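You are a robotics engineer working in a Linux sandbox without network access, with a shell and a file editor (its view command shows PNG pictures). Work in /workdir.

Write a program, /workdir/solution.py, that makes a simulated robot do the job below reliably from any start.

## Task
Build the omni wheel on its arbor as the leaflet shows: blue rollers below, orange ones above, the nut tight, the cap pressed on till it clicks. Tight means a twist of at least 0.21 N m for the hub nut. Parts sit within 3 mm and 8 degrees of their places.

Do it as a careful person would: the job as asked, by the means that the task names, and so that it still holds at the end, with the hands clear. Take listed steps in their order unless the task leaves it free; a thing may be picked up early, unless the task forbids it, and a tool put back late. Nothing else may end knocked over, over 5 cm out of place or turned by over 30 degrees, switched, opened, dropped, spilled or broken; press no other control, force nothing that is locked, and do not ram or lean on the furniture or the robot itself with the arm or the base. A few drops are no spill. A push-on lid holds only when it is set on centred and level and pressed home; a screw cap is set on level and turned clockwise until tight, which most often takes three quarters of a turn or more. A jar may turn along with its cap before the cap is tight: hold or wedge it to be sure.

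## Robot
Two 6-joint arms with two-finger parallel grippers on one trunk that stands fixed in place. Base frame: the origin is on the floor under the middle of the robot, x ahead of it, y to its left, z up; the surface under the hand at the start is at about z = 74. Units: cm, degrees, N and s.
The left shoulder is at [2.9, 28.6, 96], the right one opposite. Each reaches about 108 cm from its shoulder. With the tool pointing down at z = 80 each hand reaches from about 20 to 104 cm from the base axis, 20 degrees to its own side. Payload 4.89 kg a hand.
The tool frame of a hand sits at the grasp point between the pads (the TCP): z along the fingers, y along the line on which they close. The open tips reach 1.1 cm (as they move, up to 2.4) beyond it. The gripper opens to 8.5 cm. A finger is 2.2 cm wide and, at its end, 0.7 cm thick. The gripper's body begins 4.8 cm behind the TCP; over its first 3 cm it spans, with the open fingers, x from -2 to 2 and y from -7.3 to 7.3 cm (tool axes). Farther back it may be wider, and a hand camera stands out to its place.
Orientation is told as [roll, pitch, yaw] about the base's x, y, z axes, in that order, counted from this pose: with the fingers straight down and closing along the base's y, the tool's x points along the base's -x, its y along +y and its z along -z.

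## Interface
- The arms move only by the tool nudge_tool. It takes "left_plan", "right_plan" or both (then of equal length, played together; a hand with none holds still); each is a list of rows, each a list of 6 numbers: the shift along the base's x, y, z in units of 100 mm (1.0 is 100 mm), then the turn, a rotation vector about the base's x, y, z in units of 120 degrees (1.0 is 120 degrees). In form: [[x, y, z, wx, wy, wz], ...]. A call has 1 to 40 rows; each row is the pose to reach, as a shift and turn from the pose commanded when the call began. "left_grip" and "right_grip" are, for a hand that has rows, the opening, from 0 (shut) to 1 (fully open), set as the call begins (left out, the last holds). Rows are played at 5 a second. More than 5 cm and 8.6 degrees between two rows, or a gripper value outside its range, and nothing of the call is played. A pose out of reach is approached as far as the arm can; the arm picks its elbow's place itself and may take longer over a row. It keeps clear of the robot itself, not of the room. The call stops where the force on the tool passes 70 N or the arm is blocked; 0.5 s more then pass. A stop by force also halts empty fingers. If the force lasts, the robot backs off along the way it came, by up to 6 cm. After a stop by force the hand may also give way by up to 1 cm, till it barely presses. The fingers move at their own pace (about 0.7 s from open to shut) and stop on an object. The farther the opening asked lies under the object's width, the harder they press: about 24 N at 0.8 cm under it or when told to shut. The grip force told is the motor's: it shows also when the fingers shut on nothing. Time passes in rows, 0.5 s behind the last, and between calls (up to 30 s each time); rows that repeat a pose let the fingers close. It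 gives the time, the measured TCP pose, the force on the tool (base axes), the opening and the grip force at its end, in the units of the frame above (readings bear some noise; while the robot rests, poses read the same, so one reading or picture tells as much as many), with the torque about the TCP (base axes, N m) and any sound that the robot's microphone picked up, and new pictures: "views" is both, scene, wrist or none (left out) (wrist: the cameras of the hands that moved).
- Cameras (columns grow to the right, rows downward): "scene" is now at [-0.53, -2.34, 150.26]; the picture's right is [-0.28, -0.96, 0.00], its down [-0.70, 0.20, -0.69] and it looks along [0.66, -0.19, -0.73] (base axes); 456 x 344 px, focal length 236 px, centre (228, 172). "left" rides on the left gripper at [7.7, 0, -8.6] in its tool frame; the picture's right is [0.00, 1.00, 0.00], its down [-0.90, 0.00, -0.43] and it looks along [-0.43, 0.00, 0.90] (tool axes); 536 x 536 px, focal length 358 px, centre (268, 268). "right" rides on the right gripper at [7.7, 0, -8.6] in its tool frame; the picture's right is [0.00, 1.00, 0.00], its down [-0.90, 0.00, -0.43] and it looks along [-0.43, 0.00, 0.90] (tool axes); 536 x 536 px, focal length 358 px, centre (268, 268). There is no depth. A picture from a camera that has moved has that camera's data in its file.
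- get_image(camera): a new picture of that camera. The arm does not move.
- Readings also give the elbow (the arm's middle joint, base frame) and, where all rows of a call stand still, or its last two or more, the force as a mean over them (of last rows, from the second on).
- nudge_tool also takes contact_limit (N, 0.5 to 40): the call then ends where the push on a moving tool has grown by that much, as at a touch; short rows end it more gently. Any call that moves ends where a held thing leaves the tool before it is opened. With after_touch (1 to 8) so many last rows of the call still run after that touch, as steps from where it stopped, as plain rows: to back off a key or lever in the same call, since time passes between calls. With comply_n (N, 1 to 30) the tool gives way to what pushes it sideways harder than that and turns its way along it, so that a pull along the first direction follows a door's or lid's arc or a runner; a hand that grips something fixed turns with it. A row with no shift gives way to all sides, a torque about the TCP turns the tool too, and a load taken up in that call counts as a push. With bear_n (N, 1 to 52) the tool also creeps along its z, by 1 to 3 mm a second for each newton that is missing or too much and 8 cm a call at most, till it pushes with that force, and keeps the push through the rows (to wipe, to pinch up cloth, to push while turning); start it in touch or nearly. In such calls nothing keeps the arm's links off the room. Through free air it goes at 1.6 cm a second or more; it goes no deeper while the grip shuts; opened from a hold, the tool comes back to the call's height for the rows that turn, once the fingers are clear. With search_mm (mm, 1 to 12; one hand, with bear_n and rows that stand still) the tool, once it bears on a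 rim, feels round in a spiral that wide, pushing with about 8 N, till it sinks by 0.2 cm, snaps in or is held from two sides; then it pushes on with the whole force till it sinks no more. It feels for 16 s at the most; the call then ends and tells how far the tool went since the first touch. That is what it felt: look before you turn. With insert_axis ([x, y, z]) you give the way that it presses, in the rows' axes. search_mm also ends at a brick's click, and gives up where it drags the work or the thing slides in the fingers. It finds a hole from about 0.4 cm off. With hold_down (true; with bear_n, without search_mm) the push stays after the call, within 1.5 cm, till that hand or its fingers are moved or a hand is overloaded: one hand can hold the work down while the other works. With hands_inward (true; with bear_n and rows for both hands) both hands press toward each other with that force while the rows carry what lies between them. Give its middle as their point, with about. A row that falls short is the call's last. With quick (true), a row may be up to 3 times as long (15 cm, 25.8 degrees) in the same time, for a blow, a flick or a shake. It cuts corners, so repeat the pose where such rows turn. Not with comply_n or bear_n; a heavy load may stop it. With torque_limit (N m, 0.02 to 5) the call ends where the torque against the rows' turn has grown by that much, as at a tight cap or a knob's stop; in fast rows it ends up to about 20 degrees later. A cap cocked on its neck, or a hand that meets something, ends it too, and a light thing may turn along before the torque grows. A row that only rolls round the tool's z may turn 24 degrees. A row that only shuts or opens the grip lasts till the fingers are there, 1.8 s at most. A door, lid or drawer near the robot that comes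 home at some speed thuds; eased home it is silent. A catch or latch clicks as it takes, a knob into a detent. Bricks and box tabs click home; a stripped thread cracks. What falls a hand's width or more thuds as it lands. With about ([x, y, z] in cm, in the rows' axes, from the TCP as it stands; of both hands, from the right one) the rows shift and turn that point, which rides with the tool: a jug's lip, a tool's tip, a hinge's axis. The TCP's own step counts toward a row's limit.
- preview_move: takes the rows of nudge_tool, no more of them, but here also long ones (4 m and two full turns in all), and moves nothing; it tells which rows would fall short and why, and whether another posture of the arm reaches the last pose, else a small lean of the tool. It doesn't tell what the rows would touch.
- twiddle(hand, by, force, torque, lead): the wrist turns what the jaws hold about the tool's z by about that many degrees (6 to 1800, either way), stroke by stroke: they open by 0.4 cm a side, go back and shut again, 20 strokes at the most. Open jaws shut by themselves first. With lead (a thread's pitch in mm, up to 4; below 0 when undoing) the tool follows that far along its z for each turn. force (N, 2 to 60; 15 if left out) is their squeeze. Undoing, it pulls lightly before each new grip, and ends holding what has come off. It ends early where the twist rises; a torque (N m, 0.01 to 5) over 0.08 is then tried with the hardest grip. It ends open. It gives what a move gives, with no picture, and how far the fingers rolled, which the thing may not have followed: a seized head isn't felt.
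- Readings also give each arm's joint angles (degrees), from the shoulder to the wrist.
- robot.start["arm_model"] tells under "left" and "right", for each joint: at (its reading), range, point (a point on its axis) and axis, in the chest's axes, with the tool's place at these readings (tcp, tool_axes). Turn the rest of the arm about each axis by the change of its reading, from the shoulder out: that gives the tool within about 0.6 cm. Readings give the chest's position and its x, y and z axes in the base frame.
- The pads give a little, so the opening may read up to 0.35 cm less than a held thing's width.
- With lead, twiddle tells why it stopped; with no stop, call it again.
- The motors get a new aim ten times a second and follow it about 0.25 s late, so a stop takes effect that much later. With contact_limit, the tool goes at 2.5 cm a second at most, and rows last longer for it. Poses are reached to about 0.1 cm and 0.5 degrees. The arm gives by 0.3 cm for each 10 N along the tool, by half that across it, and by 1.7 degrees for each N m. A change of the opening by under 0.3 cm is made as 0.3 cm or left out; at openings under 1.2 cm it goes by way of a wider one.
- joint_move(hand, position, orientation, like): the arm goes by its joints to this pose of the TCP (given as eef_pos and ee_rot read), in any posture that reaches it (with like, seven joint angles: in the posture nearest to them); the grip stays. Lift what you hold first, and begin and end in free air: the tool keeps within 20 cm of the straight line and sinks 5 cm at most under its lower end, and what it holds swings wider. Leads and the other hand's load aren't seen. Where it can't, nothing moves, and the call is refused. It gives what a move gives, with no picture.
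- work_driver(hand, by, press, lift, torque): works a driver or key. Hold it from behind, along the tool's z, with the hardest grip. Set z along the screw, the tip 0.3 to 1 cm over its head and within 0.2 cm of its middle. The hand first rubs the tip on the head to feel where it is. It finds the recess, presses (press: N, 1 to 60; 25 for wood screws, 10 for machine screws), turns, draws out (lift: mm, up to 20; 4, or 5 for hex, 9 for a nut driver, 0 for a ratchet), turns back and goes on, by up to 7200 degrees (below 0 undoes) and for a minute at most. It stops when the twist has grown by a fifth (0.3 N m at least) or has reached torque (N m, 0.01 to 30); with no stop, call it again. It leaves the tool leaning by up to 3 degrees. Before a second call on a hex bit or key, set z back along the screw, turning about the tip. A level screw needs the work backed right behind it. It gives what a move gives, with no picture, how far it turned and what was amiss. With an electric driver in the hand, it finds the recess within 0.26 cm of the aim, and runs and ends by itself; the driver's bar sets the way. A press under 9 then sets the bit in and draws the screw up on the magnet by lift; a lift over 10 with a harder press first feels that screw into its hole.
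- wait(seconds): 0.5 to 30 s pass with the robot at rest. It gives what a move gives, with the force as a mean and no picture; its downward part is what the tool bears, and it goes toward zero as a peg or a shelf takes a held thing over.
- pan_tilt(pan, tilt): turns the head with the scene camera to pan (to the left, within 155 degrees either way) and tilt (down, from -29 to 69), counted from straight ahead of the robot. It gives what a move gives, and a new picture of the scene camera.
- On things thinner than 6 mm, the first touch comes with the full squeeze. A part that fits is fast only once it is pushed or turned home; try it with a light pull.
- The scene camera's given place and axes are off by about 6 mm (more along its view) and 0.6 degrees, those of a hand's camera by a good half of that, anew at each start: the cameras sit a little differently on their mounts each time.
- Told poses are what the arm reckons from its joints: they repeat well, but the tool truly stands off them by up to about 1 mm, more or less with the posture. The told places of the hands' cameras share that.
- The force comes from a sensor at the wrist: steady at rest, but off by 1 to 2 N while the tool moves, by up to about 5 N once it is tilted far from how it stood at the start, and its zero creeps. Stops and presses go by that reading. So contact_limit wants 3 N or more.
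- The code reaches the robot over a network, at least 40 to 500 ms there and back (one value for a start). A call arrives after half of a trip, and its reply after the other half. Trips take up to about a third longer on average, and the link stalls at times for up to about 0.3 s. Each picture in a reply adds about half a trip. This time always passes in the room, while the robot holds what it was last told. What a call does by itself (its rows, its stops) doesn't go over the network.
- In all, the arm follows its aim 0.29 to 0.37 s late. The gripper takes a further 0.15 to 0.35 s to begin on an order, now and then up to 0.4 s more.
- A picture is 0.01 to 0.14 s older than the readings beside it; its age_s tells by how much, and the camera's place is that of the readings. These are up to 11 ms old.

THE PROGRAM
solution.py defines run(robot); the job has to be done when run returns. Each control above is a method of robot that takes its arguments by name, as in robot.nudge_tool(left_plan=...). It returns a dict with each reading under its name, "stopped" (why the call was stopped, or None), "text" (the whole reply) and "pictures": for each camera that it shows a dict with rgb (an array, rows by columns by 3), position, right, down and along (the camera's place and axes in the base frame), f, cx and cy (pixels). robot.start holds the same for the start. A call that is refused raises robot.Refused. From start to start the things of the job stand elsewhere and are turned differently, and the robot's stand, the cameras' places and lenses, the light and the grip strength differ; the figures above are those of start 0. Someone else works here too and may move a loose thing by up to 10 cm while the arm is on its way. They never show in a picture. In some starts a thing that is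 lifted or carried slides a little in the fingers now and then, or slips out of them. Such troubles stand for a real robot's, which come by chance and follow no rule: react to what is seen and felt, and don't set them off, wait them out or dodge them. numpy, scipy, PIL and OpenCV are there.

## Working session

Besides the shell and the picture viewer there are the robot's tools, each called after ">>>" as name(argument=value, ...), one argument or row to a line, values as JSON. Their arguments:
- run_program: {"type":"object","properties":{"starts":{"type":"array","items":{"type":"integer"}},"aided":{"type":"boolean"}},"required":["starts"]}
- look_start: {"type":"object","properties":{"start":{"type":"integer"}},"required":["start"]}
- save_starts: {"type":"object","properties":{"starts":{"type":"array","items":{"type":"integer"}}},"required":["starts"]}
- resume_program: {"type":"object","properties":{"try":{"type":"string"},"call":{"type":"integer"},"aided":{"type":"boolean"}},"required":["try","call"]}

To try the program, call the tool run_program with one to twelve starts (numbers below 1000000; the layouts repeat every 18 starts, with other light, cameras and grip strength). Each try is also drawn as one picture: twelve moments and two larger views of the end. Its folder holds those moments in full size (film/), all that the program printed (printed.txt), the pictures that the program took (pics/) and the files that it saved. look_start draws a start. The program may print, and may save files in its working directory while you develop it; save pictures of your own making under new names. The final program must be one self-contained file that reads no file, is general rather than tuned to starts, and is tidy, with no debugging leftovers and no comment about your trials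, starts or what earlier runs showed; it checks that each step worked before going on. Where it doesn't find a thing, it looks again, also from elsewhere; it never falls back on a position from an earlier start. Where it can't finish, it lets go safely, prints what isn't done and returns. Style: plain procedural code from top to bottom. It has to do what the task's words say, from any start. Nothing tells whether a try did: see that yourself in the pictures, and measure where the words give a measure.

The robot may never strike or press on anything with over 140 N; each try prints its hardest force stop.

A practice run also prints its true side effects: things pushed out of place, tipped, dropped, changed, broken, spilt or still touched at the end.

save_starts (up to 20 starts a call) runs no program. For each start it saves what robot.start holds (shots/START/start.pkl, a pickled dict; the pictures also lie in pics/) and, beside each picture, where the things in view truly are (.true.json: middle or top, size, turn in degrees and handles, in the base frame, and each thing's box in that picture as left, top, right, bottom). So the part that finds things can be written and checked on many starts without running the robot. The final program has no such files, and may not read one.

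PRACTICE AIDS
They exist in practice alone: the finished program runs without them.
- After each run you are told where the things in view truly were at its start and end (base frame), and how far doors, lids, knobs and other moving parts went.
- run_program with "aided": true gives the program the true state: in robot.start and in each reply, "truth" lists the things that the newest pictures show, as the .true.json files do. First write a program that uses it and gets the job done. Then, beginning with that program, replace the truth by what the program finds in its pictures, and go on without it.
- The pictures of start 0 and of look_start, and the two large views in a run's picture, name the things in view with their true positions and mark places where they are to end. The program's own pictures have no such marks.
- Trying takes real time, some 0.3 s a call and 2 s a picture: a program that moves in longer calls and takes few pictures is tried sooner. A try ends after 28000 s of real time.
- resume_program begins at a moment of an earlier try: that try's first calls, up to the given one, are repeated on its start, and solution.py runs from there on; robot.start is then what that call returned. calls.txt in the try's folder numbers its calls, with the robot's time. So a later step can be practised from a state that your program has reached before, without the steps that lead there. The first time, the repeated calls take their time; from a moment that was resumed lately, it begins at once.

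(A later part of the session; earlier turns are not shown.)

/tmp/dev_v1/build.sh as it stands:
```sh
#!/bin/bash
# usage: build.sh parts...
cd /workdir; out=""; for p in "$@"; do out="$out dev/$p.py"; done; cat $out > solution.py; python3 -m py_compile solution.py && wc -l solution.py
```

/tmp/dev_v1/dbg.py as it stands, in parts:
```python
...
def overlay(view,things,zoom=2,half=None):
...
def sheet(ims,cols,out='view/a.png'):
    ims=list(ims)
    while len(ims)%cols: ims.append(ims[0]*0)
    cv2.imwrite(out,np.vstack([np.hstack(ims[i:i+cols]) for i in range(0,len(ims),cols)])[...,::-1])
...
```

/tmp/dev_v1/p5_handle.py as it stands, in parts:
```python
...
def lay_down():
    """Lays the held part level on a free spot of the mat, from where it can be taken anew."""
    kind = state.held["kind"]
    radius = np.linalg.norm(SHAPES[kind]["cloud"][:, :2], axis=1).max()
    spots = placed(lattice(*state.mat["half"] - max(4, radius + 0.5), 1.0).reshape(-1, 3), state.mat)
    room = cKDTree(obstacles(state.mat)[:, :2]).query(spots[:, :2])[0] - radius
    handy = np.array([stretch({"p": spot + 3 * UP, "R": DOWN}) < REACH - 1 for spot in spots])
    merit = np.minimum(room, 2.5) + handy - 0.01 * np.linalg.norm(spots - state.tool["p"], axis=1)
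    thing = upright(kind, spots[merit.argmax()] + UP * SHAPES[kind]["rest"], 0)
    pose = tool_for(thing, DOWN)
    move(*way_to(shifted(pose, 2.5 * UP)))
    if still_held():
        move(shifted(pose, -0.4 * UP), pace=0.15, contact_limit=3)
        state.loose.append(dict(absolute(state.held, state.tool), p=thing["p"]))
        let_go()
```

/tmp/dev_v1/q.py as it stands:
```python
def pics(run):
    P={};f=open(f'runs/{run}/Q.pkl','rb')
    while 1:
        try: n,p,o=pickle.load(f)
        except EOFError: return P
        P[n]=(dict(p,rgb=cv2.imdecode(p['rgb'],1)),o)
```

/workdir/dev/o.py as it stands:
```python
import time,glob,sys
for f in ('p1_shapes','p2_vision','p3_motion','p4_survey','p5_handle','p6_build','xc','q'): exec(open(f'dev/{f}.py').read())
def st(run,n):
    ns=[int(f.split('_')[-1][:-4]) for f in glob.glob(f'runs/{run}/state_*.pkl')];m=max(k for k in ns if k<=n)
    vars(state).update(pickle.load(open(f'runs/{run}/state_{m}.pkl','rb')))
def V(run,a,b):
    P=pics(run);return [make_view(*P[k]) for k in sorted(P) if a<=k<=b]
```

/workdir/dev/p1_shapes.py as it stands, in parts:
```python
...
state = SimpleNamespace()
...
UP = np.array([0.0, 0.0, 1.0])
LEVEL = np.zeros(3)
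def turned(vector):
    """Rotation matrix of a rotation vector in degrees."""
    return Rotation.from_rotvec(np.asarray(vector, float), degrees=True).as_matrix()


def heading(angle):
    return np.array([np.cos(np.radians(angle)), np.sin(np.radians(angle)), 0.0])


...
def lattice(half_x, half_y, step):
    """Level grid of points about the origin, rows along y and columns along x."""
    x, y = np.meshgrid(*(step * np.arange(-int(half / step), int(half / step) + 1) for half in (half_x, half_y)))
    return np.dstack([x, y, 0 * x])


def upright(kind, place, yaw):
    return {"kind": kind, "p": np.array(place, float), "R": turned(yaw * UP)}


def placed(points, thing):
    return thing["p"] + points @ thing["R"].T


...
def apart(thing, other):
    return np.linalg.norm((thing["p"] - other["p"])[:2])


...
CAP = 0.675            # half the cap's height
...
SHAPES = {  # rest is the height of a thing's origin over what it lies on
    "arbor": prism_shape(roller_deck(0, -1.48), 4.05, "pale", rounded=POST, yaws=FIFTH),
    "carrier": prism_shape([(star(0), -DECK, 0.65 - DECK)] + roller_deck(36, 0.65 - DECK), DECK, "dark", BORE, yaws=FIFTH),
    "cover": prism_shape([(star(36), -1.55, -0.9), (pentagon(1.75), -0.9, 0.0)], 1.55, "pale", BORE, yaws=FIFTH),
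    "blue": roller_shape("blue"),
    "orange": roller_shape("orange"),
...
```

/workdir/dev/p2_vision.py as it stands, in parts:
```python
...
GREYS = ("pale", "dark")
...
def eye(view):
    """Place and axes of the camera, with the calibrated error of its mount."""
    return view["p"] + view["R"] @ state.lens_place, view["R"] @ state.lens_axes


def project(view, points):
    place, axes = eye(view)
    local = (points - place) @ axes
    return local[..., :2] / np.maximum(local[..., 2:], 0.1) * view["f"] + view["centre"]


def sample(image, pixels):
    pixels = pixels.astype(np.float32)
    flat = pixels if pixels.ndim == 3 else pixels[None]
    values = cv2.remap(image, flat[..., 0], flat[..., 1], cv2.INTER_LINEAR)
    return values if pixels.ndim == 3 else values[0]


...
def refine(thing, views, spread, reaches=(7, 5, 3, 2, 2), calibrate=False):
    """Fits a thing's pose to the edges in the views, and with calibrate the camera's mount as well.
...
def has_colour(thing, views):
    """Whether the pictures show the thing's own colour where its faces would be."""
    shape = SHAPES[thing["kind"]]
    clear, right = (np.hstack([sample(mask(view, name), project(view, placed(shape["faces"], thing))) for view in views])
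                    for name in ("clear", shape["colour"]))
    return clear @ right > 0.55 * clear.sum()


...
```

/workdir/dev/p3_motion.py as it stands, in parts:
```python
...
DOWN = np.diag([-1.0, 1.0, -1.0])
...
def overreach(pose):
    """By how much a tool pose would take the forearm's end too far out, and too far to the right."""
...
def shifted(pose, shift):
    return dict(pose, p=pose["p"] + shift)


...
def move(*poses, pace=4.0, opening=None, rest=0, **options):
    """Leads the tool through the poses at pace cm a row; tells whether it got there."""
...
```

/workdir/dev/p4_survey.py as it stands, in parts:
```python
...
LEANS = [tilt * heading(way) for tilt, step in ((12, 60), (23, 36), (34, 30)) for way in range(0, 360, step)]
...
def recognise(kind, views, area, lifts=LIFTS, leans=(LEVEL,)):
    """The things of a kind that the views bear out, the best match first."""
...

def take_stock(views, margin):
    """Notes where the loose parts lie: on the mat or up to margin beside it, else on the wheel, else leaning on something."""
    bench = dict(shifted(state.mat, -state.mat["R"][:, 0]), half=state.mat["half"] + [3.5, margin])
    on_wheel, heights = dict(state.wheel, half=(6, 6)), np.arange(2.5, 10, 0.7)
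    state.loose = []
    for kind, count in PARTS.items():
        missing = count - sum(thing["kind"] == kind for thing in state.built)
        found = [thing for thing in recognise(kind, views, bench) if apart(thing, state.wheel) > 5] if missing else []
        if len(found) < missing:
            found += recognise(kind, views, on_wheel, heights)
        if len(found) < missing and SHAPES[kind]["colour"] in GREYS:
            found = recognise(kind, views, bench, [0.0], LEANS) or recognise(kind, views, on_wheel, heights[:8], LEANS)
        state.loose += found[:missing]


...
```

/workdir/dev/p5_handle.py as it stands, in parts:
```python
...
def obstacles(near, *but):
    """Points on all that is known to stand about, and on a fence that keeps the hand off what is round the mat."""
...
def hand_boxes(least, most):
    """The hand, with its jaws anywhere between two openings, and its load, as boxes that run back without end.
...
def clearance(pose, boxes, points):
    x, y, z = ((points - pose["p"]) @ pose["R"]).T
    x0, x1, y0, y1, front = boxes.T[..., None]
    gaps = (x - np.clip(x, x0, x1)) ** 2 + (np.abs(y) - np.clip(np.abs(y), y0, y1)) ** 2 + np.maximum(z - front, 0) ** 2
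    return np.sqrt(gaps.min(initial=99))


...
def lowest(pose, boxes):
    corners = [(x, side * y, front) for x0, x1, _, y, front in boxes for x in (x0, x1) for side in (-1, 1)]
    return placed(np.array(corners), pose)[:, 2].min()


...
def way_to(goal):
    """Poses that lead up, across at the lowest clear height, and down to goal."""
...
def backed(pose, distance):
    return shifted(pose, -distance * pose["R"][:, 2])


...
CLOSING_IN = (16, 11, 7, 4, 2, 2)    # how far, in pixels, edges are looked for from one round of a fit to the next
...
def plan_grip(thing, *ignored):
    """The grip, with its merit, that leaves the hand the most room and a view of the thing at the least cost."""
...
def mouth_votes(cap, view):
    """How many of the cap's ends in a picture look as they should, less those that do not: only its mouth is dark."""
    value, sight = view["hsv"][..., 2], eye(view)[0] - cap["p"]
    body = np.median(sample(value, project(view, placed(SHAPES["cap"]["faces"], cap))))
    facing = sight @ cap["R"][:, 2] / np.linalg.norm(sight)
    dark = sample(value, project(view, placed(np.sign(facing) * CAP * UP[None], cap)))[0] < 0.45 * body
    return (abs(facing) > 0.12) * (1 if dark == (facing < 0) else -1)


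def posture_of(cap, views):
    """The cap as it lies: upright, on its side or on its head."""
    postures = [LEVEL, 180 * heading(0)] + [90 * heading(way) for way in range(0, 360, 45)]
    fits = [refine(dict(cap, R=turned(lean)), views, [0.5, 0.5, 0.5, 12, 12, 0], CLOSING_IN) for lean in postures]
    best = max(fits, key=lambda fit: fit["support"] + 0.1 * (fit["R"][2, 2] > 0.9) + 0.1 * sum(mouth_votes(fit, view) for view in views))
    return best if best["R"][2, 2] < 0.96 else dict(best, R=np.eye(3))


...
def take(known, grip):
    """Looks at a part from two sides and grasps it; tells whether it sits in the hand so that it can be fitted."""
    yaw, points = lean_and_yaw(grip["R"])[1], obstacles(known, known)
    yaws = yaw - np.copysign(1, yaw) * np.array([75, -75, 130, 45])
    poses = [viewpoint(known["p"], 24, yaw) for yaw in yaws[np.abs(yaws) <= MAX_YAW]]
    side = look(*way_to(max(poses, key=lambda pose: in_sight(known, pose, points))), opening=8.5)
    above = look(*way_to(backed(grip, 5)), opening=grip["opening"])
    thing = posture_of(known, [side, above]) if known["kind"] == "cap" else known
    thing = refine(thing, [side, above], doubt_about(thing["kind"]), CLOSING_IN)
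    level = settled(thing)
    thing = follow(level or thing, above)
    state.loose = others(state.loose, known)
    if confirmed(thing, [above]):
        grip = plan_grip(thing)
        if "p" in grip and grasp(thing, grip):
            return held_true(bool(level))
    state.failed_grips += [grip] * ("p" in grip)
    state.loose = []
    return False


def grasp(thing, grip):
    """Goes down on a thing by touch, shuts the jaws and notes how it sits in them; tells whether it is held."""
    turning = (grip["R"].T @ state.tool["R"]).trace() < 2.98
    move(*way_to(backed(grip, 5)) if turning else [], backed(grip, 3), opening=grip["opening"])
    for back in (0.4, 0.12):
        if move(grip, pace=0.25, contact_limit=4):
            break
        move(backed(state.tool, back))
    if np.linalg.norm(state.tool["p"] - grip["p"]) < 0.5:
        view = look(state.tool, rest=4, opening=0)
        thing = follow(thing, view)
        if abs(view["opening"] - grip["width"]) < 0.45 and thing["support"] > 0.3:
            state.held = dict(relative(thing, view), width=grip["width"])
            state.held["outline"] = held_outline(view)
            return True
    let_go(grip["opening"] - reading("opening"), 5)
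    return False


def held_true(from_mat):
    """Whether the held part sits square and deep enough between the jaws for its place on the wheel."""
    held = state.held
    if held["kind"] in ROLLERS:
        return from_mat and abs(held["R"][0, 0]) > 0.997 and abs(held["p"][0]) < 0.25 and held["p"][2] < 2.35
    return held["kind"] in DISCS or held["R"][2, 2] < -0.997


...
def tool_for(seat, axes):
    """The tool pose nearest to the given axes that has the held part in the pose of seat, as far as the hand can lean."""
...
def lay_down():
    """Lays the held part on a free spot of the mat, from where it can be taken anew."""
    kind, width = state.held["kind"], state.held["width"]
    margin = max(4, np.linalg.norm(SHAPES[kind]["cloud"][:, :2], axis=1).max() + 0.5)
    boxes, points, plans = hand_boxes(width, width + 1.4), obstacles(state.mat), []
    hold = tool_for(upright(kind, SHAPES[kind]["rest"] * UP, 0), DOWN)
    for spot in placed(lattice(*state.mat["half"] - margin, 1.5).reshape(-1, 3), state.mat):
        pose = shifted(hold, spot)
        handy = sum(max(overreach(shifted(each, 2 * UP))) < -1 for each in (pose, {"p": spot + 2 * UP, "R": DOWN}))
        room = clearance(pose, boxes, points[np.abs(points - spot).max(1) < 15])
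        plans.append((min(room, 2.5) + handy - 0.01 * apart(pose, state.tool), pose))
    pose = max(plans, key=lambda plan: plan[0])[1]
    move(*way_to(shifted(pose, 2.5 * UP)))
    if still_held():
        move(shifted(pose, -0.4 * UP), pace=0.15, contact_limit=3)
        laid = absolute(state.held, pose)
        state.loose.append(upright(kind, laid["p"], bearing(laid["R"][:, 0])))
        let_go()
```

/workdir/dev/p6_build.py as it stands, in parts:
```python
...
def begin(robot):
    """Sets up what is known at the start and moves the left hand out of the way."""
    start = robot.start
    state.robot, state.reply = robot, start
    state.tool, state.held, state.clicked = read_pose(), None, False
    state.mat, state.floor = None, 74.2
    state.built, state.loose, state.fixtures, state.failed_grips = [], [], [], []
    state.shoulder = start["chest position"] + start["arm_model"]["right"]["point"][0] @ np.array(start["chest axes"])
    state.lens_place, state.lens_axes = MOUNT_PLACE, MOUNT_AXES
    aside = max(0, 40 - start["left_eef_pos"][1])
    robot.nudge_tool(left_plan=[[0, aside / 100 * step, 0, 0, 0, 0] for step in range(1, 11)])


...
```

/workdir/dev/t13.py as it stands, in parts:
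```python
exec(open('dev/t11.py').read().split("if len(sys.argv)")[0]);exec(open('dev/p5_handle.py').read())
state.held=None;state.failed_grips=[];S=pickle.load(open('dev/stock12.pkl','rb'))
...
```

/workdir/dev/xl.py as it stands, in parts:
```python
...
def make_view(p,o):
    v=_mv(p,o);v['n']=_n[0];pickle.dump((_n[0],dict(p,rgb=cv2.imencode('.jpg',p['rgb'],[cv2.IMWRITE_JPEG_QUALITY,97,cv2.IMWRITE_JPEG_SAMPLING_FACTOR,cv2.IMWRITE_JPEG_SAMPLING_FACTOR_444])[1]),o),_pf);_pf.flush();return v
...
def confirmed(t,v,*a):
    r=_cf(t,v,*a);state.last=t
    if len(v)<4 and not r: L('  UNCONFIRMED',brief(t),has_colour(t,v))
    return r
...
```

View /workdir/view/a.png

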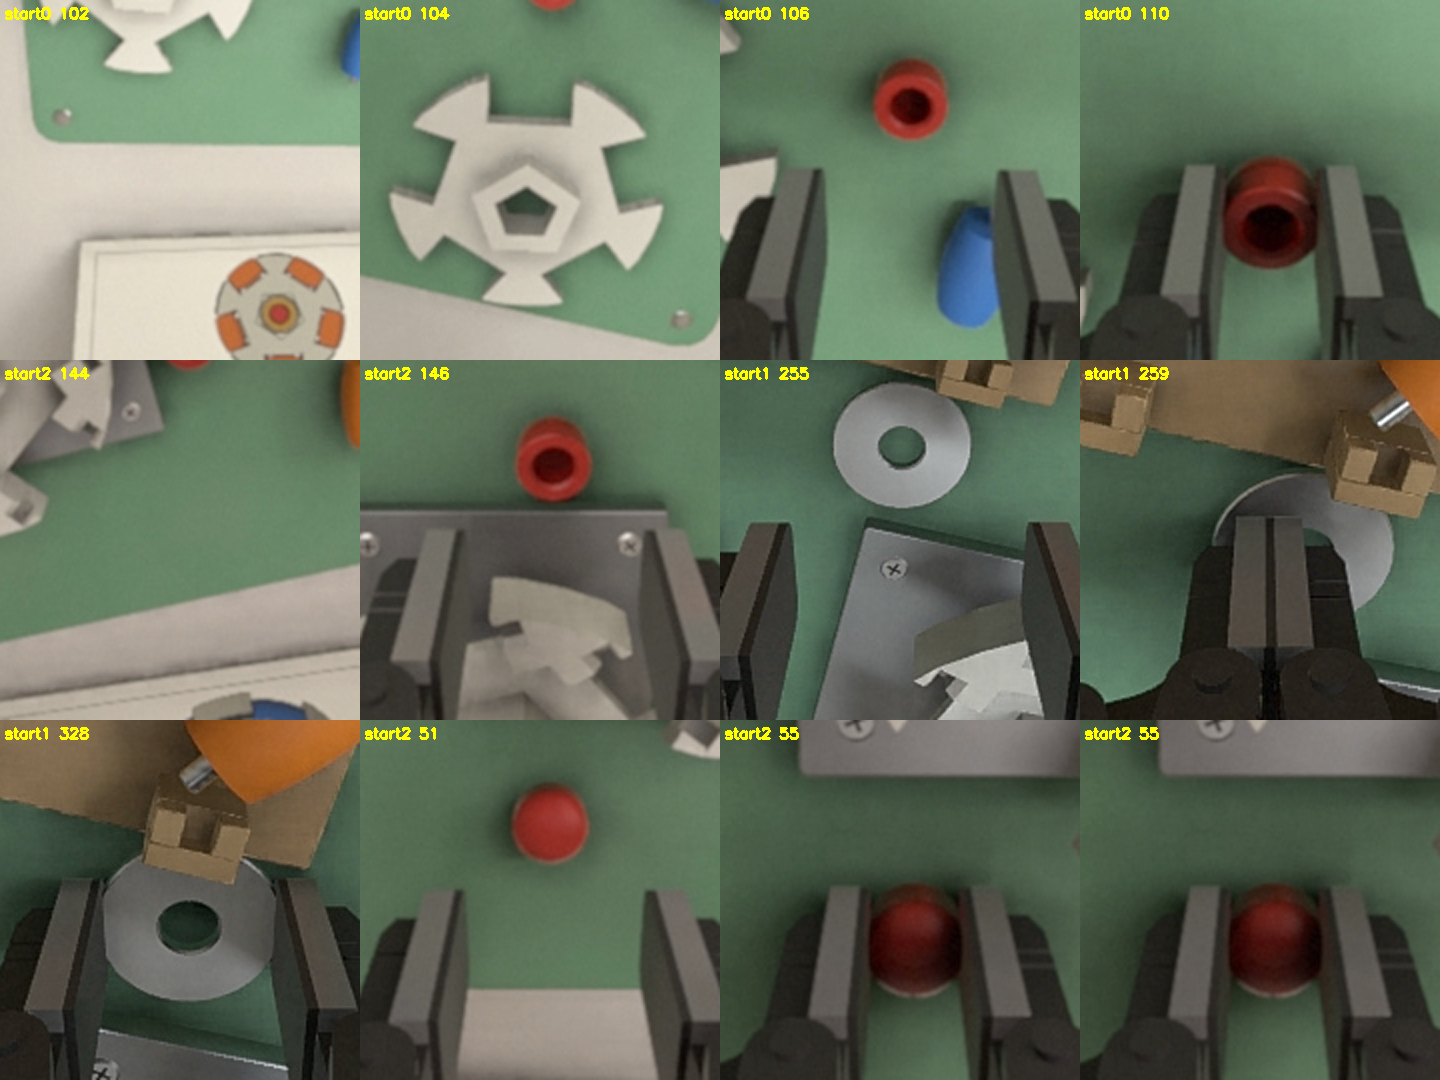

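```bash
cd /workdir; cat > dev/t22.py <<'EOF'
exec(open('dev/o.py').read());import re
def test(t,vs,tag):
    postures = [LEVEL, 180 * heading(0)] + [90 * heading(way) for way in range(0, 360, 45)]
    F=[refine(dict(t, R=turned(lean)), vs, [0.5, 0.5, 0.5, 12, 12, 0], CLOSING_IN) for lean in postures]
    print(tag,' '.join('%.2f%+d%+d/%.0f'%(f['support'],*[mouth_votes(f,v) for v in vs],np.degrees(np.arccos(f['R'][2,2]))) for f in F))
    for f in F[:2]:
      for v in vs:
        value, sight = v["hsv"][..., 2], eye(v)[0] - f["p"]
        body = np.median(sample(value, project(v, placed(SHAPES["cap"]["faces"], f))))
        facing = sight @ f["R"][:, 2] / np.linalg.norm(sight)
        print('    %.2f %.2f'%(facing,sample(value, project(v, placed(np.sign(facing) * CAP * UP[None], f)))[0]/body),end='')
    print()
for run in sorted(glob.glob('runs/018_*')):
    run=run[5:];txt=open(f'runs/{run}/log.txt').read();st(run,31);P=pics(run)
    for m in re.finditer(r'#(\d+) +fit2 cap \[([^]]*)\] ax \[([^]]*)\]',txt):
        n=int(m[1]);ks=sorted(k for k in P if k<=n)[-2:]
        test(upright('cap',np.array(m[2].split(),float)+[.1,-.1,0],0),[make_view(*P[k]) for k in ks],run+' %d z%.2f'%(n,float(m[3].split()[2])))
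EOF
python3 dev/t22.py
```

```text
018_start0 34 z1.00 0.83+1+1/6 0.83-1-1/174 0.40+0+1/78 0.50-1-1/99 0.60-1-1/103 0.51+1-1/82 0.47+1+1/79 0.46+1+1/81 0.58+1+1/80 0.48-1+1/100
    0.98 1.07    0.92 1.10    -0.98 1.06    -0.92 1.14
018_start0 58 z-0.06 0.50+1+1/7 0.50-1-1/173 0.47+0-1/100 0.84+0-1/85 0.82+0-1/85 0.50-1-1/103 0.56+0+1/71 0.81+0+1/93 0.80+0+1/93 0.54+1+1/77
    0.98 1.26    0.92 1.12    -0.99 1.30    -0.92 1.30
018_start0 70 z1.00 0.75+1+1/15 0.75-1-1/165 0.38+0-1/101 0.32+1-1/89 0.50-1-1/96 0.47-1-1/91 0.42+0+1/77 0.33+0+1/89 0.51+1+1/84 0.48+1+1/90
    1.00 0.47    0.92 0.45    -1.00 0.47    -0.92 0.49
018_start0 82 z1.00 0.67+1-1/15 0.78-1+1/170 0.40+1+0/91 0.33+1-1/85 0.49-1-1/106 0.52-1-1/92 0.42+0+1/75 0.35+0+1/83 0.45+1+1/82 0.41+1+1/90
    1.00 0.45    0.91 0.32    -0.96 0.45    -0.97 0.22
018_start0 106 z1.00 0.79+1-1/6 0.79-1+1/174 0.39+0+1/81 0.45-1-1/98 0.58-1-1/100 0.49+1-1/86 0.49+1+1/77 0.49+1+1/80 0.57+1+1/80 0.47-1+1/96
    0.97 0.53    0.94 0.28    -0.97 0.48    -0.94 0.33
018_start0 154 z1.00 0.78+1-1/6 0.81-1+1/174 0.38+0+1/80 0.49-1-1/98 0.57-1-1/98 0.47+1-1/84 0.48+1+1/78 0.45+1+1/83 0.58+1+1/81 0.45-1+1/97
    0.97 0.52    0.93 0.32    -0.97 0.50    -0.93 0.43
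018_start0 178 z-0.09 0.62+1+1/22 0.60-1-1/158 0.64+1+1/61 0.62-1-1/100 0.75+0-1/85 0.75+0-1/85 0.62+1+1/80 0.64+1+1/81 0.81-1+1/96 0.78-1+1/96
    0.95 1.15    0.99 1.10    -0.95 1.24    -0.99 1.14
018_start0 190 z1.00 0.81+1+1/7 0.81-1-1/173 0.46+0+1/76 0.47-1-1/98 0.60-1-1/99 0.51+1-1/83 0.54+1+1/77 0.42+1+1/82 0.57+1+1/81 0.47-1+1/99
    0.97 1.06    0.94 1.01    -0.97 1.07    -0.94 1.10
018_start1 34 z1.00 0.82+1+1/6 0.80-1-1/174 0.44+1+1/76 0.38+1-1/88 0.62-1-1/103 0.47-1-1/92 0.44+0+1/76 0.37-1+1/93 0.61+1+1/78 0.52+1+1/88
    0.97 1.09    0.94 1.00    -0.97 1.16    -0.94 1.08
018_start1 58 z1.00 0.42+1+1/2 0.42-1-1/177 0.33-1-1/106 0.30-1-1/105 0.27-1-1/105 0.27+1+0/76 0.29+1+1/74 0.28+1+1/75 0.30+1+1/75 0.25-1+0/104
    0.97 1.07    0.91 1.00    -0.98 1.06    -0.92 1.01
018_start1 75 z1.00 0.81+1+1/7 0.83-1-1/173 0.44+1+1/77 0.38+1-1/89 0.67-1-1/100 0.48-1-1/92 0.48+0+1/75 0.36-1+1/95 0.64+1+1/79 0.51+1+1/86
    0.97 1.11    0.94 1.03    -0.97 1.17    -0.94 1.06
018_start1 87 z1.00 0.83+1+1/6 0.83-1-1/174 0.40+0+1/75 0.52-1-1/100 0.66-1-1/102 0.44+1-1/86 0.50+1+1/76 0.46+1+1/81 0.57+1+1/78 0.49-1+1/96
    0.97 1.06    0.94 1.02    -0.97 1.07    -0.95 1.08
018_start1 111 z1.00 0.81+1+1/7 0.80-1-1/174 0.36-1+1/93 0.51-1-1/103 0.60-1-1/101 0.51+1-1/80 0.34+1-1/87 0.48+1+1/77 0.50+1+1/80 0.60+1+1/77
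    0.97 1.08    0.94 1.11    -0.97 1.10    -0.94 1.25
018_start1 159 z1.00 0.78+1+1/10 0.73-1-1/167 0.43+1+1/77 0.36+1-1/89 0.60-1-1/102 0.51-1-1/92 0.48+0+1/74 0.41+0+1/89 0.51+1+1/79 0.48+1+1/89
    0.98 1.10    0.95 1.02    -1.00 1.11    -0.92 1.05
018_start1 183 z1.00 0.78+1+1/4 0.78-1-1/175 0.61+1+1/76 0.39-1+1/97 0.40-1-1/93 0.53-1-1/98 0.63-1-1/105 0.36+1-1/84 0.47+1+1/88 0.44+1+1/82
    0.97 1.00    0.93 1.11    -0.97 1.06    -0.93 1.26
018_start2 34 z1.00 0.42+1+1/1 0.42-1-1/178 0.35-1-1/105 0.32-1-1/106 0.28-1-1/107 0.29+1+0/76 0.27+1+1/75 0.30+1+1/74 0.27+1+1/74 0.29-1+0/103
    0.96 1.02    0.91 1.00    -0.97 1.02    -0.91 0.99
018_start2 51 z1.00 0.80+1+1/11 0.81-1-1/169 0.42+1+1/78 0.39+0-1/90 0.51-1-1/91 0.49-1-1/97 0.40-1+0/87 0.42+0+1/88 0.51+0+1/90 0.47+1+1/86
    0.97 1.08    1.00 1.06    -0.97 1.12    -1.00 1.07
018_start2 74 z1.00 0.82+1+1/8 0.80-1-1/172 0.47+0-1/103 0.47-1-1/99 0.58-1-1/95 0.48-1-1/103 0.53+0+1/76 0.53+1+1/78 0.56+1+1/86 0.41+1+1/75
    0.98 1.09    0.99 1.06    -0.98 1.14    -0.99 1.06
018_start2 86 z1.00 0.85+1+1/6 0.85-1-1/174 0.37-1+0/94 0.59-1-1/101 0.61-1-1/99 0.45+1-1/84 0.51+1+1/79 0.54+1+1/79 0.60+1+1/80 0.46-1+1/98
    0.97 1.04    0.94 1.05    -0.97 1.05    -0.94 1.11
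018_start2 110 z1.00 0.85+1+1/6 0.85-1-1/174 0.38+0+1/81 0.60-1-1/100 0.64-1-1/101 0.46+1-1/90 0.49+1+1/78 0.51+1+1/80 0.67+1+1/79 0.40-1+1/92
    0.96 1.04    0.94 1.05    -0.96 1.04    -0.94 1.09
018_start2 122 z1.00 0.85+1+1/6 0.85-1-1/174 0.40+0+1/78 0.51-1-1/101 0.65-1-1/99 0.49+1-1/86 0.48+1+1/79 0.48+1+1/79 0.62+1+1/79 0.52-1+1/97
    0.97 1.05    0.94 1.06    -0.97 1.04    -0.94 1.10
018_start2 146 z-0.99 0.85-1+1/6 0.85+1+1/174 0.66-1-1/103 0.60-1-1/101 0.41+0+1/80 0.40-1+1/88 0.64+1+1/77 0.53+1+1/79 0.45+1+1/78 0.44+0-1/94
    0.96 0.32    0.93 0.47    -0.96 0.32    -0.93 0.41
018_start2 159 z0.08 0.56+1+1/6 0.56-1-1/177 0.62+0+1/68 0.43-1-1/99 0.92+0+1/85 0.26+0-1/94 0.55+1+1/72 0.33+1+1/85 0.84+0+1/94 0.42+0+1/89
    0.98 1.11    0.93 1.33    -0.97 1.10    -0.91 1.47
018_start2 171 z1.00 0.82+1+1/7 0.82-1-1/173 0.36-1+0/96 0.52-1-1/101 0.65-1-1/100 0.48+1-1/85 0.51+1+1/77 0.51+1+1/79 0.61+1+1/80 0.51-1+1/95
    0.97 1.06    0.95 1.06    -0.97 1.05    -0.95 1.15
018_start2 219 z1.00 0.78+1+1/8 0.79-1-1/173 0.40+0+1/80 0.46-1-1/99 0.63-1-1/99 0.43+1-1/84 0.49+1+1/77 0.44+1+1/82 0.60+1+1/82 0.46-1+1/96
    0.96 1.05    0.94 1.02    -0.96 1.05    -0.94 1.14
018_start2 243 z1.00 0.81+1+1/6 0.80-1-1/174 0.35+0+1/80 0.50-1-1/104 0.63-1-1/100 0.53+1-1/78 0.42+0-1/98 0.52+1+1/77 0.60+1+1/80 0.47-1+1/102
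    0.97 1.04    0.94 1.06    -0.97 1.04    -0.94 1.19
018_start3 34 z1.00 0.84+1+1/6 0.84-1-1/174 0.38+0+1/83 0.57-1-1/100 0.63-1-1/100 0.44+1-1/86 0.51+1+1/78 0.50+1+1/81 0.63+1+1/79 0.50-1+1/98
    0.97 1.06    0.93 1.04    -0.97 1.06    -0.94 1.09
018_start3 58 z1.00 0.87+1+1/5 0.88-1-1/174 0.44+0-1/101 0.62-1-1/101 0.61-1-1/102 0.49-1-1/102 0.44+0+1/77 0.53+1+1/79 0.63+1+1/79 0.52+1+1/79
    0.97 1.09    0.93 1.05    -0.97 1.16    -0.93 1.11
018_start3 70 z1.00 0.85+1+1/5 0.86-1-1/175 0.44+0+1/77 0.54-1-1/101 0.62-1-1/101 0.41+1-1/88 0.52+1+1/77 0.51+1+1/80 0.62+1+1/78 0.43-1+1/96
    0.97 1.07    0.94 1.02    -0.97 1.07    -0.94 1.08
018_start3 94 z1.00 0.83+1+1/7 0.83-1-1/173 0.43+0+1/79 0.51-1-1/99 0.66-1-1/99 0.44+1-1/85 0.49+1+1/78 0.46+1+1/81 0.62+1+1/80 0.45-1+1/96
    0.97 1.06    0.94 1.05    -0.97 1.09    -0.94 1.12
018_start3 142 z1.00 0.82+1+1/6 0.82-1-1/174 0.42+0+1/77 0.51-1-1/99 0.61-1-1/99 0.45+1-1/84 0.51+1+1/77 0.43+1+1/81 0.64+1+1/80 0.51-1+1/97
    0.97 1.07    0.94 1.06    -0.97 1.09    -0.94 1.08
018_start3 166 z-0.08 0.39+1+1/14 0.36-1-1/164 0.55+1+1/66 0.41-1-1/107 0.82+0-1/86 0.81+0-1/86 0.51+1+1/68 0.43+1+1/74 0.85+0+1/94 0.87+0+1/94
    0.99 1.16    0.98 1.16    -0.99 1.17    -0.98 1.18
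018_start3 178 z1.00 0.87+1+1/6 0.86-1-1/174 0.47+0+1/76 0.53-1-1/99 0.64-1-1/100 0.41+1-1/86 0.53+1+1/79 0.49+1+1/79 0.70+1+1/80 0.46-1+1/96
    0.96 1.06    0.93 1.03    -0.96 1.07    -0.94 1.09
018_start3 359 z1.00 0.82+1+1/6 0.82-1-1/174 0.44+0+1/73 0.57-1-1/100 0.60-1-1/101 0.44+1-1/86 0.50+1+1/77 0.52+1+1/81 0.58+1+1/78 0.45-1+1/97
    0.96 1.04    0.93 1.04    -0.97 1.06    -0.94 1.11
```

```bash
cd /workdir; python3 - <<'EOF'
import re
def sub(f,a,b):
    s=open(f).read();assert s.count(a)==1,(f,a,s.count(a));open(f,'w').write(s.replace(a,b))
f='dev/p5_handle.py'
sub(f,"[0] < 0.45 * body","[0] < 0.75 * body")
sub(f,'''    turning = (grip["R"].T @ state.tool["R"]).trace() < 2.98
    move(*way_to(backed(grip, 5)) if turning else [], backed(grip, 3), opening=grip["opening"])
''','''    turning = (grip["R"].T @ state.tool["R"]).trace() < 2.98
    move(*way_to(backed(grip, 5)) if turning else [], backed(grip, 3), opening=grip["opening"])
    if lowest(grip, hand_boxes(grip["width"], grip["opening"])) < state.floor:    # a thin part: feel for the mat itself
        grip = backed(grip, -0.45)
''')
sub(f,'''and thing["support"] > 0.3:''','''and (thing["support"] > 0.3 or has_colour(thing, [view])):''')
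sub(f,'''    margin = max(4, np.linalg.norm(SHAPES[kind]["cloud"][:, :2], axis=1).max() + 0.5)
    boxes, points, plans = hand_boxes(width, width + 1.4), obstacles(state.mat), []
    hold = tool_for(upright(kind, SHAPES[kind]["rest"] * UP, 0), DOWN)
    for spot in placed(lattice(*state.mat["half"] - margin, 1.5).reshape(-1, 3), state.mat):
        pose = shifted(hold, spot)
        handy = sum(max(overreach(shifted(each, 2 * UP))) < -1 for each in (pose, {"p": spot + 2 * UP, "R": DOWN}))
        room = clearance(pose, boxes, points[np.abs(points - spot).max(1) < 15])
        plans.append((min(room, 2.5) + handy - 0.01 * apart(pose, state.tool), pose))
''','''    radius = np.linalg.norm(SHAPES[kind]["cloud"][:, :2], axis=1).max()
    boxes, points, plans = hand_boxes(width, width + 1.4)[:-1], obstacles(state.mat), []
    hold = tool_for(upright(kind, SHAPES[kind]["rest"] * UP, 0), DOWN)
    for spot in placed(lattice(*state.mat["half"] - max(4, radius - 1.5), 1.5).reshape(-1, 3), state.mat):
        pose, near = shifted(hold, spot), points[np.abs(points - spot).max(1) < 15]
        handy = sum(max(overreach(shifted(each, 2 * UP))) < -1 for each in (pose, {"p": spot + 2 * UP, "R": DOWN}))
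        room = min(clearance(pose, boxes, near), np.linalg.norm((near - spot)[:, :2], axis=1).min(initial=99) - radius, 2.5)
        plans.append((room + handy - 0.01 * apart(pose, state.tool), pose))
''')
f='dev/p4_survey.py'
sub(f,'''        if len(found) < missing:
            found += recognise(kind, views, on_wheel, heights)
        if len(found) < missing and SHAPES[kind]["colour"] in GREYS:
            found = recognise(kind, views, bench, [0.0], LEANS) or recognise(kind, views, on_wheel, heights[:8], LEANS)
''','''        if len(found) < missing:
            found += recognise(kind, views, on_wheel, heights)
        if missing and SHAPES[kind]["colour"] in GREYS and all(thing["support"] < 0.6 for thing in found):
            found += recognise(kind, views, bench, [0.0], LEANS) + recognise(kind, views, on_wheel, heights[:8], LEANS)
            found.sort(key=lambda thing: -thing["support"])
''')
EOF
python3 dev/t22.py | grep -v '^    ' | awk '{print $1,$2,$3,$4,$5}' | column -c 200; python3 dev/t22.py | grep -E 'z-0|z0'; python3 dev/t21.py 2>&1 | cut -c1-100; grep -h "stock" runs/015_start*/log.txt | wc -l
```

```text
018_start0 58 z-0.06 0.50+1+1/7 0.50-1-1/173 0.47+0-1/100 0.84+0+1/85 0.82+0+1/85 0.50+1-1/103 0.56+0+1/71 0.81+0+1/93 0.80+0+1/93 0.54+1+1/77
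018_start0 178 z-0.09 0.62+1+1/22 0.60-1-1/158 0.64+1+1/61 0.62-1-1/100 0.75+0+1/85 0.75+0+1/85 0.62+1+1/80 0.64+1+1/81 0.81-1+1/96 0.78-1+1/96
018_start2 146 z-0.99 0.85-1-1/6 0.85+1+1/174 0.66-1-1/103 0.60-1-1/101 0.41+0+1/80 0.40-1+1/88 0.64+1+1/77 0.53+1+1/79 0.45+1+1/78 0.44+0-1/94
018_start2 159 z0.08 0.56+1+1/6 0.56-1-1/177 0.62+0+1/68 0.43-1-1/99 0.92+0+1/85 0.26+0+1/94 0.55+1+1/72 0.33+1+1/85 0.84+0-1/94 0.42+0-1/89
018_start3 166 z-0.08 0.39+1+1/14 0.36-1-1/164 0.55+1+1/66 0.41-1-1/107 0.82+0+1/86 0.81+0+1/86 0.51+1+1/68 0.43+1+1/74 0.85+0-1/94 0.87+0-1/94
tilt 155 1.03/168,64 0.94/74,152 z0.72 False grip m0.40 lean 33 rel 135
tilt 88 0.97/83,21 0.86/97,-159 z0.89 False grip m0.55 lean 33 rel 50
tilt 88 0.96/84,39 0.82/97,-141 z1.01 False grip m-0.11 lean 15 rel 84
tilt 90 1.00/95,-144 0.89/20,-133 z0.92 False grip m0.51 lean 33 rel 62
tilt 90 0.89/91,89 0.60/27,-148 z0.92 False grip m0.33 lean 33 rel 58
014_start1 1.18/6,-175 0.76/79,-176 z0.58 True grip m0.50 lean 0 rel 4
014_start2 1.14/7,-165 0.77/81,-176 z0.64 True grip m0.50 lean 0 rel 3
014_start4 1.13/7,-174 0.77/82,-169 z0.60 True grip m0.49 lean 0 rel 3
014_start8 1.15/5,166 0.82/78,144 z0.62 True grip m0.50 lean 0 rel 3
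014_start9 1.10/7,-171 0.84/80,-176 z0.58 True grip m0.50 lean 0 rel 3
015_start18 1.15/6,-171 0.86/80,-177 z0.60 True grip m0.50 lean 0 rel 4
015_start23 1.15/7,174 0.88/80,-178 z0.61 True grip m0.50 lean 0 rel 3
015_start24 1.06/5,180 0.76/78,-172 z0.56 True grip m0.39 lean 0 rel 3
015_start25 1.07/5,174 0.82/78,-180 z0.58 True grip m0.50 lean 0 rel 3
015_start30 1.06/7,-161 0.77/80,174 z0.63 True grip m0.50 lean 0 rel 3
015_start31 1.11/5,179 0.83/79,-170 z0.45 True grip m-0.15 lean 10 rel 9
015_start32 1.15/6,-178 0.86/80,-179 z0.62 True grip m0.50 lean 0 rel 3
015_start33 1.10/6,174 0.79/79,174 z0.64 True grip m0.49 lean 0 rel 3
015_start34 1.11/7,-176 0.73/80,178 z0.58 True grip m0.50 lean 0 rel 4
34bash: column: command not found
```

```bash
cd /workdir; cat > dev/t23.py <<'EOF'
exec(open('dev/o.py').read());import re
ims=[]
for run,n in (('018_start0',58),('018_start0',178),('018_start2',159),('018_start3',166)):
    txt=open(f'runs/{run}/log.txt').read();st(run,31);P=pics(run)
    m=re.search(r'#(%d) +fit2 cap \[([^]]*)\] ax \[([^]]*)\]'%n,txt);ks=sorted(k for k in P if k<=n)[-2:];vs=[make_view(*P[k]) for k in ks]
    t=posture_of(upright('cap',np.array(m[2].split(),float),0),vs)
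    for v in vs:
        im=overlay(v,[dict(t)],4,40) ;c=project(v,t['p']);e=(project(v,placed(CAP*UP,t))-c)*4+160
        cv2.circle(im,tuple(e.astype(int)),3,(0,255,255),-1);ims.append(im)
        sight=eye(v)[0]-t['p'];f=sight@t['R'][:,2]/np.linalg.norm(sight);value=v['hsv'][...,2]
        print(run,n,'facing %.2f'%f,'ratio %.2f'%(sample(value, project(v, placed(np.sign(f) * CAP * UP[None], t)))[0]/np.median(sample(value, project(v, placed(SHAPES["cap"]["faces"], t))))))
sheet(ims,4)
EOF
python3 dev/t23.py
```

```text
018_start0 58 facing 0.03 ratio 0.92
018_start0 58 facing -0.37 ratio 0.55
018_start0 178 facing -0.12 ratio 0.78
018_start0 178 facing 0.30 ratio 0.81
018_start2 159 facing 0.01 ratio 1.00
018_start2 159 facing -0.35 ratio 0.44
018_start3 166 facing 0.02 ratio 0.85
018_start3 166 facing -0.21 ratio 0.56
```

View /workdir/view/a.png

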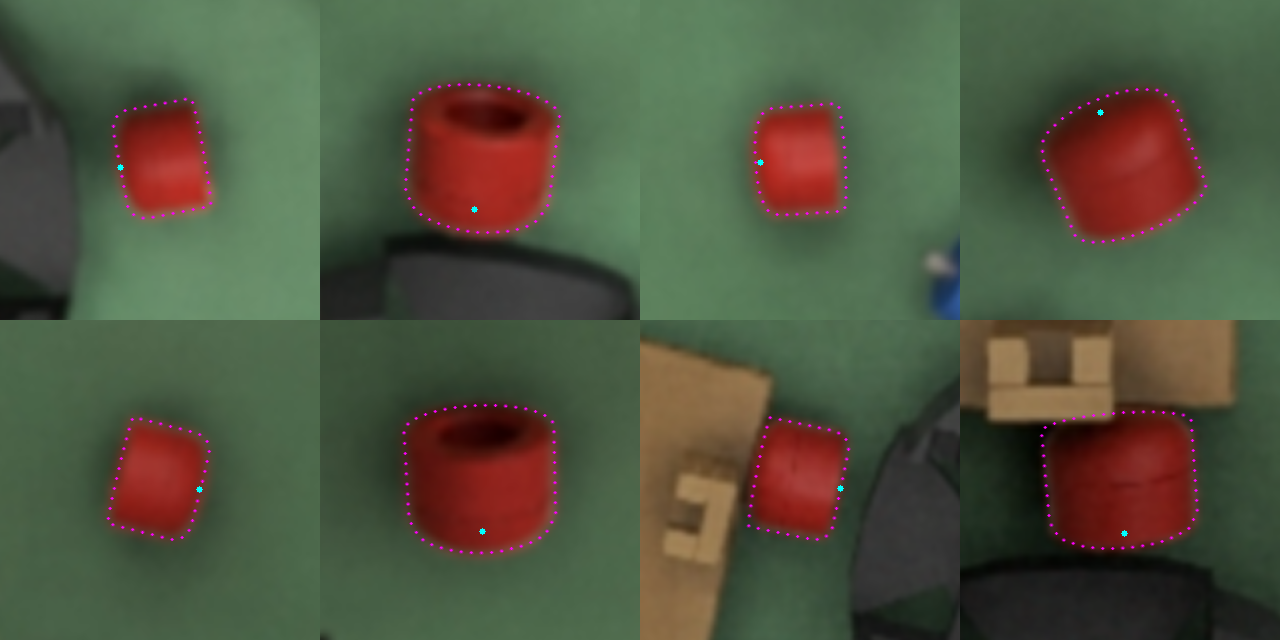

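```bash
cd /workdir; python3 - <<'EOF'
def sub(f,a,b):
    s=open(f).read();assert s.count(a)==1,(f,a,s.count(a));open(f,'w').write(s.replace(a,b))
f='dev/p5_handle.py'
sub(f,'''    dark = sample(value, project(view, placed(np.sign(facing) * CAP * UP[None], cap)))[0] < 0.75 * body
''','''    end = lattice(0.2, 0.2, 0.2).reshape(-1, 3) + np.sign(facing) * CAP * UP
    dark = sample(value, project(view, placed(end, cap))).min() < (0.35 + 0.35 * abs(facing)) * body
''')
EOF
sed -i 's/sample(value, project(v, placed(np.sign(f) \* CAP \* UP\[None\], t)))\[0\]/sample(value, project(v, placed(lattice(.2,.2,.2).reshape(-1,3)+np.sign(f) * CAP * UP, t))).min()/' dev/t23.py; python3 dev/t23.py;  python3 dev/t22.py | grep -v '^    ' | awk '{printf "%s %s %s %s %s | ", $1,$2,$3,$4,$5; if(NR%3==0)print ""}'; python3 dev/t21.py | cut -c1-60 | head -8;  grep -h -o "take \(carrier\|cover\|washer\).* s0\.[0-9]*" runs/015_start*/log.txt | awk '{print $2,$NF}' | sort | awk '{printf "%s%s ", substr($1,1,2),$2}'
```

```text
018_start0 58 facing 0.03 ratio 0.78
018_start0 58 facing -0.37 ratio 0.42
018_start0 178 facing -0.12 ratio 0.66
018_start0 178 facing 0.30 ratio 0.70
018_start2 159 facing 0.01 ratio 0.96
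018_start2 159 facing -0.35 ratio 0.30
018_start3 166 facing -0.02 ratio 0.85
018_start3 166 facing 0.21 ratio 0.65
018_start0 34 z1.00 0.83+1+1/6 0.83-1-1/174 | 018_start0 58 z-0.06 0.50+1+1/7 0.50-1-1/173 | 018_start0 70 z1.00 0.75-1-1/15 0.75+1+1/165 | 
018_start0 82 z1.00 0.67-1-1/15 0.78+1+1/170 | 018_start0 106 z1.00 0.79-1-1/6 0.79+1+1/174 | 018_start0 154 z1.00 0.78-1-1/6 0.81+1+1/174 | 
018_start0 178 z-0.09 0.62+1+1/22 0.60-1-1/158 | 018_start0 190 z1.00 0.81+1+1/7 0.81-1-1/173 | 018_start1 34 z1.00 0.82+1+1/6 0.80-1-1/174 | 
018_start1 58 z1.00 0.42+1+1/2 0.42-1-1/177 | 018_start1 75 z1.00 0.81+1+1/7 0.83-1-1/173 | 018_start1 87 z1.00 0.83+1+1/6 0.83-1-1/174 | 
018_start1 111 z1.00 0.81+1+1/7 0.80-1-1/174 | 018_start1 159 z1.00 0.78+1+1/10 0.73-1-1/167 | 018_start1 183 z1.00 0.78+1+1/4 0.78-1-1/175 | 
018_start2 34 z1.00 0.42+1+1/1 0.42-1-1/178 | 018_start2 51 z1.00 0.80+1+1/11 0.81-1-1/169 | 018_start2 74 z1.00 0.82+1+1/8 0.80-1-1/172 | 
018_start2 86 z1.00 0.85+1+1/6 0.85-1-1/174 | 018_start2 110 z1.00 0.85+1+1/6 0.85-1-1/174 | 018_start2 122 z1.00 0.85+1+1/6 0.85-1-1/174 | 
018_start2 146 z-0.99 0.85-1-1/6 0.85+1+1/174 | 018_start2 159 z0.08 0.56+1+1/6 0.56-1-1/177 | 018_start2 171 z1.00 0.82+1+1/7 0.82-1-1/173 | 
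018_start2 219 z1.00 0.78+1+1/8 0.79-1-1/173 | 018_start2 243 z1.00 0.81+1+1/6 0.80-1-1/174 | 018_start3 34 z1.00 0.84+1+1/6 0.84-1-1/174 | 
018_start3 58 z1.00 0.87+1+1/5 0.88-1-1/174 | 018_start3 70 z1.00 0.85+1+1/5 0.86-1-1/175 | 018_start3 94 z1.00 0.83+1+1/7 0.83-1-1/173 | 
018_start3 142 z1.00 0.82+1+1/6 0.82-1-1/174 | 018_start3 166 z-0.08 0.39+1+1/14 0.36-1-1/164 | 018_start3 178 z1.00 0.87+1+1/6 0.86-1-1/174 | 
018_start3 359 z1.00 0.82+1+1/6 0.82-1-1/174 | tilt 155 1.03/168,64 0.94/74,152 z0.72 False grip m0.40 lean
tilt 88 0.97/83,21 0.86/97,-159 z0.89 False grip m0.55 lean 
tilt 88 0.96/84,39 0.82/97,-141 z1.01 False grip m-0.11 lean
tilt 90 1.00/95,-144 0.89/20,-133 z0.92 False grip m0.51 lea
tilt 90 0.89/91,89 0.60/27,-148 z0.92 False grip m0.33 lean 
014_start1 1.18/6,-175 0.71/75,-96 z0.58 True grip m0.50 lea
014_start2 1.14/7,-165 0.77/81,-176 z0.64 True grip m0.50 le
014_start4 1.13/7,-174 0.77/82,-169 z0.60 True grip m0.49 le
cas0.76 cas0.82 cas0.82 cas0.83 cas0.83 cas0.84 cas0.84 cas0.84 cas0.85 cas0.87 cas0.87 cas0.89 cos0.82 cos0.86 cos0.87 cos0.88 cos0.89 cos0.89 cos0.90 cos0.91 cos0.92 cos0.93 cos0.96 cos0.97 was0.45 was0.52 was0.57 was0.74 was0.75 was0.79 was0.87 was0.91 was0.92 was0.93 was0.94 was0.94 was0.95 was0.96 was0.97 
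```

```bash
cd /workdir; python3 - <<'EOF'
def sub(f,a,b):
    s=open(f).read();assert s.count(a)==1,(f,a,s.count(a));open(f,'w').write(s.replace(a,b))
f='dev/p4_survey.py'
sub(f,'''        if len(found) < missing:
            found += recognise(kind, views, on_wheel, heights)
        if missing and SHAPES[kind]["colour"] in GREYS and all(thing["support"] < 0.6 for thing in found):
            found += recognise(kind, views, bench, [0.0], LEANS) + recognise(kind, views, on_wheel, heights[:8], LEANS)
            found.sort(key=lambda thing: -thing["support"])
''','''        if sum(not doubtful(thing) for thing in found) < missing:
            found += recognise(kind, views, on_wheel, heights)
            if SHAPES[kind]["colour"] in GREYS:
                found += recognise(kind, views, bench, [0.0], LEANS) + recognise(kind, views, on_wheel, heights[:8], LEANS)
                found.sort(key=lambda thing: -thing["support"])
        found.sort(key=doubtful)
''')
sub(f,'''def take_stock(views, margin):''','''def doubtful(thing):
    """Whether a part has been looked for at that place more than once in vain."""
    return sum(apart(thing, old) < 1 and old["kind"] == thing["kind"] for old in state.missed) > 1


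def take_stock(views, margin):''')
f='dev/p5_handle.py'
sub(f,'''    if confirmed(thing, [above]):
        grip = plan_grip(thing)
        if "p" in grip and grasp(thing, grip):
            return held_true(bool(level))
''','''    if confirmed(thing, [above]):
        grip = plan_grip(thing)
        if "p" in grip and grasp(thing, grip):
            return held_true(bool(level))
    else:
        state.missed.append(known)
''')
f='dev/p6_build.py'
sub(f,"state.built, state.loose, state.fixtures, state.failed_grips = [], [], [], []","state.built, state.loose, state.fixtures, state.missed, state.failed_grips = [], [], [], [], []")
EOF
dev/build.sh p1_shapes p2_vision p3_motion p4_survey p5_handle p6_build xc xl
```

```text
1272 solution.py
```

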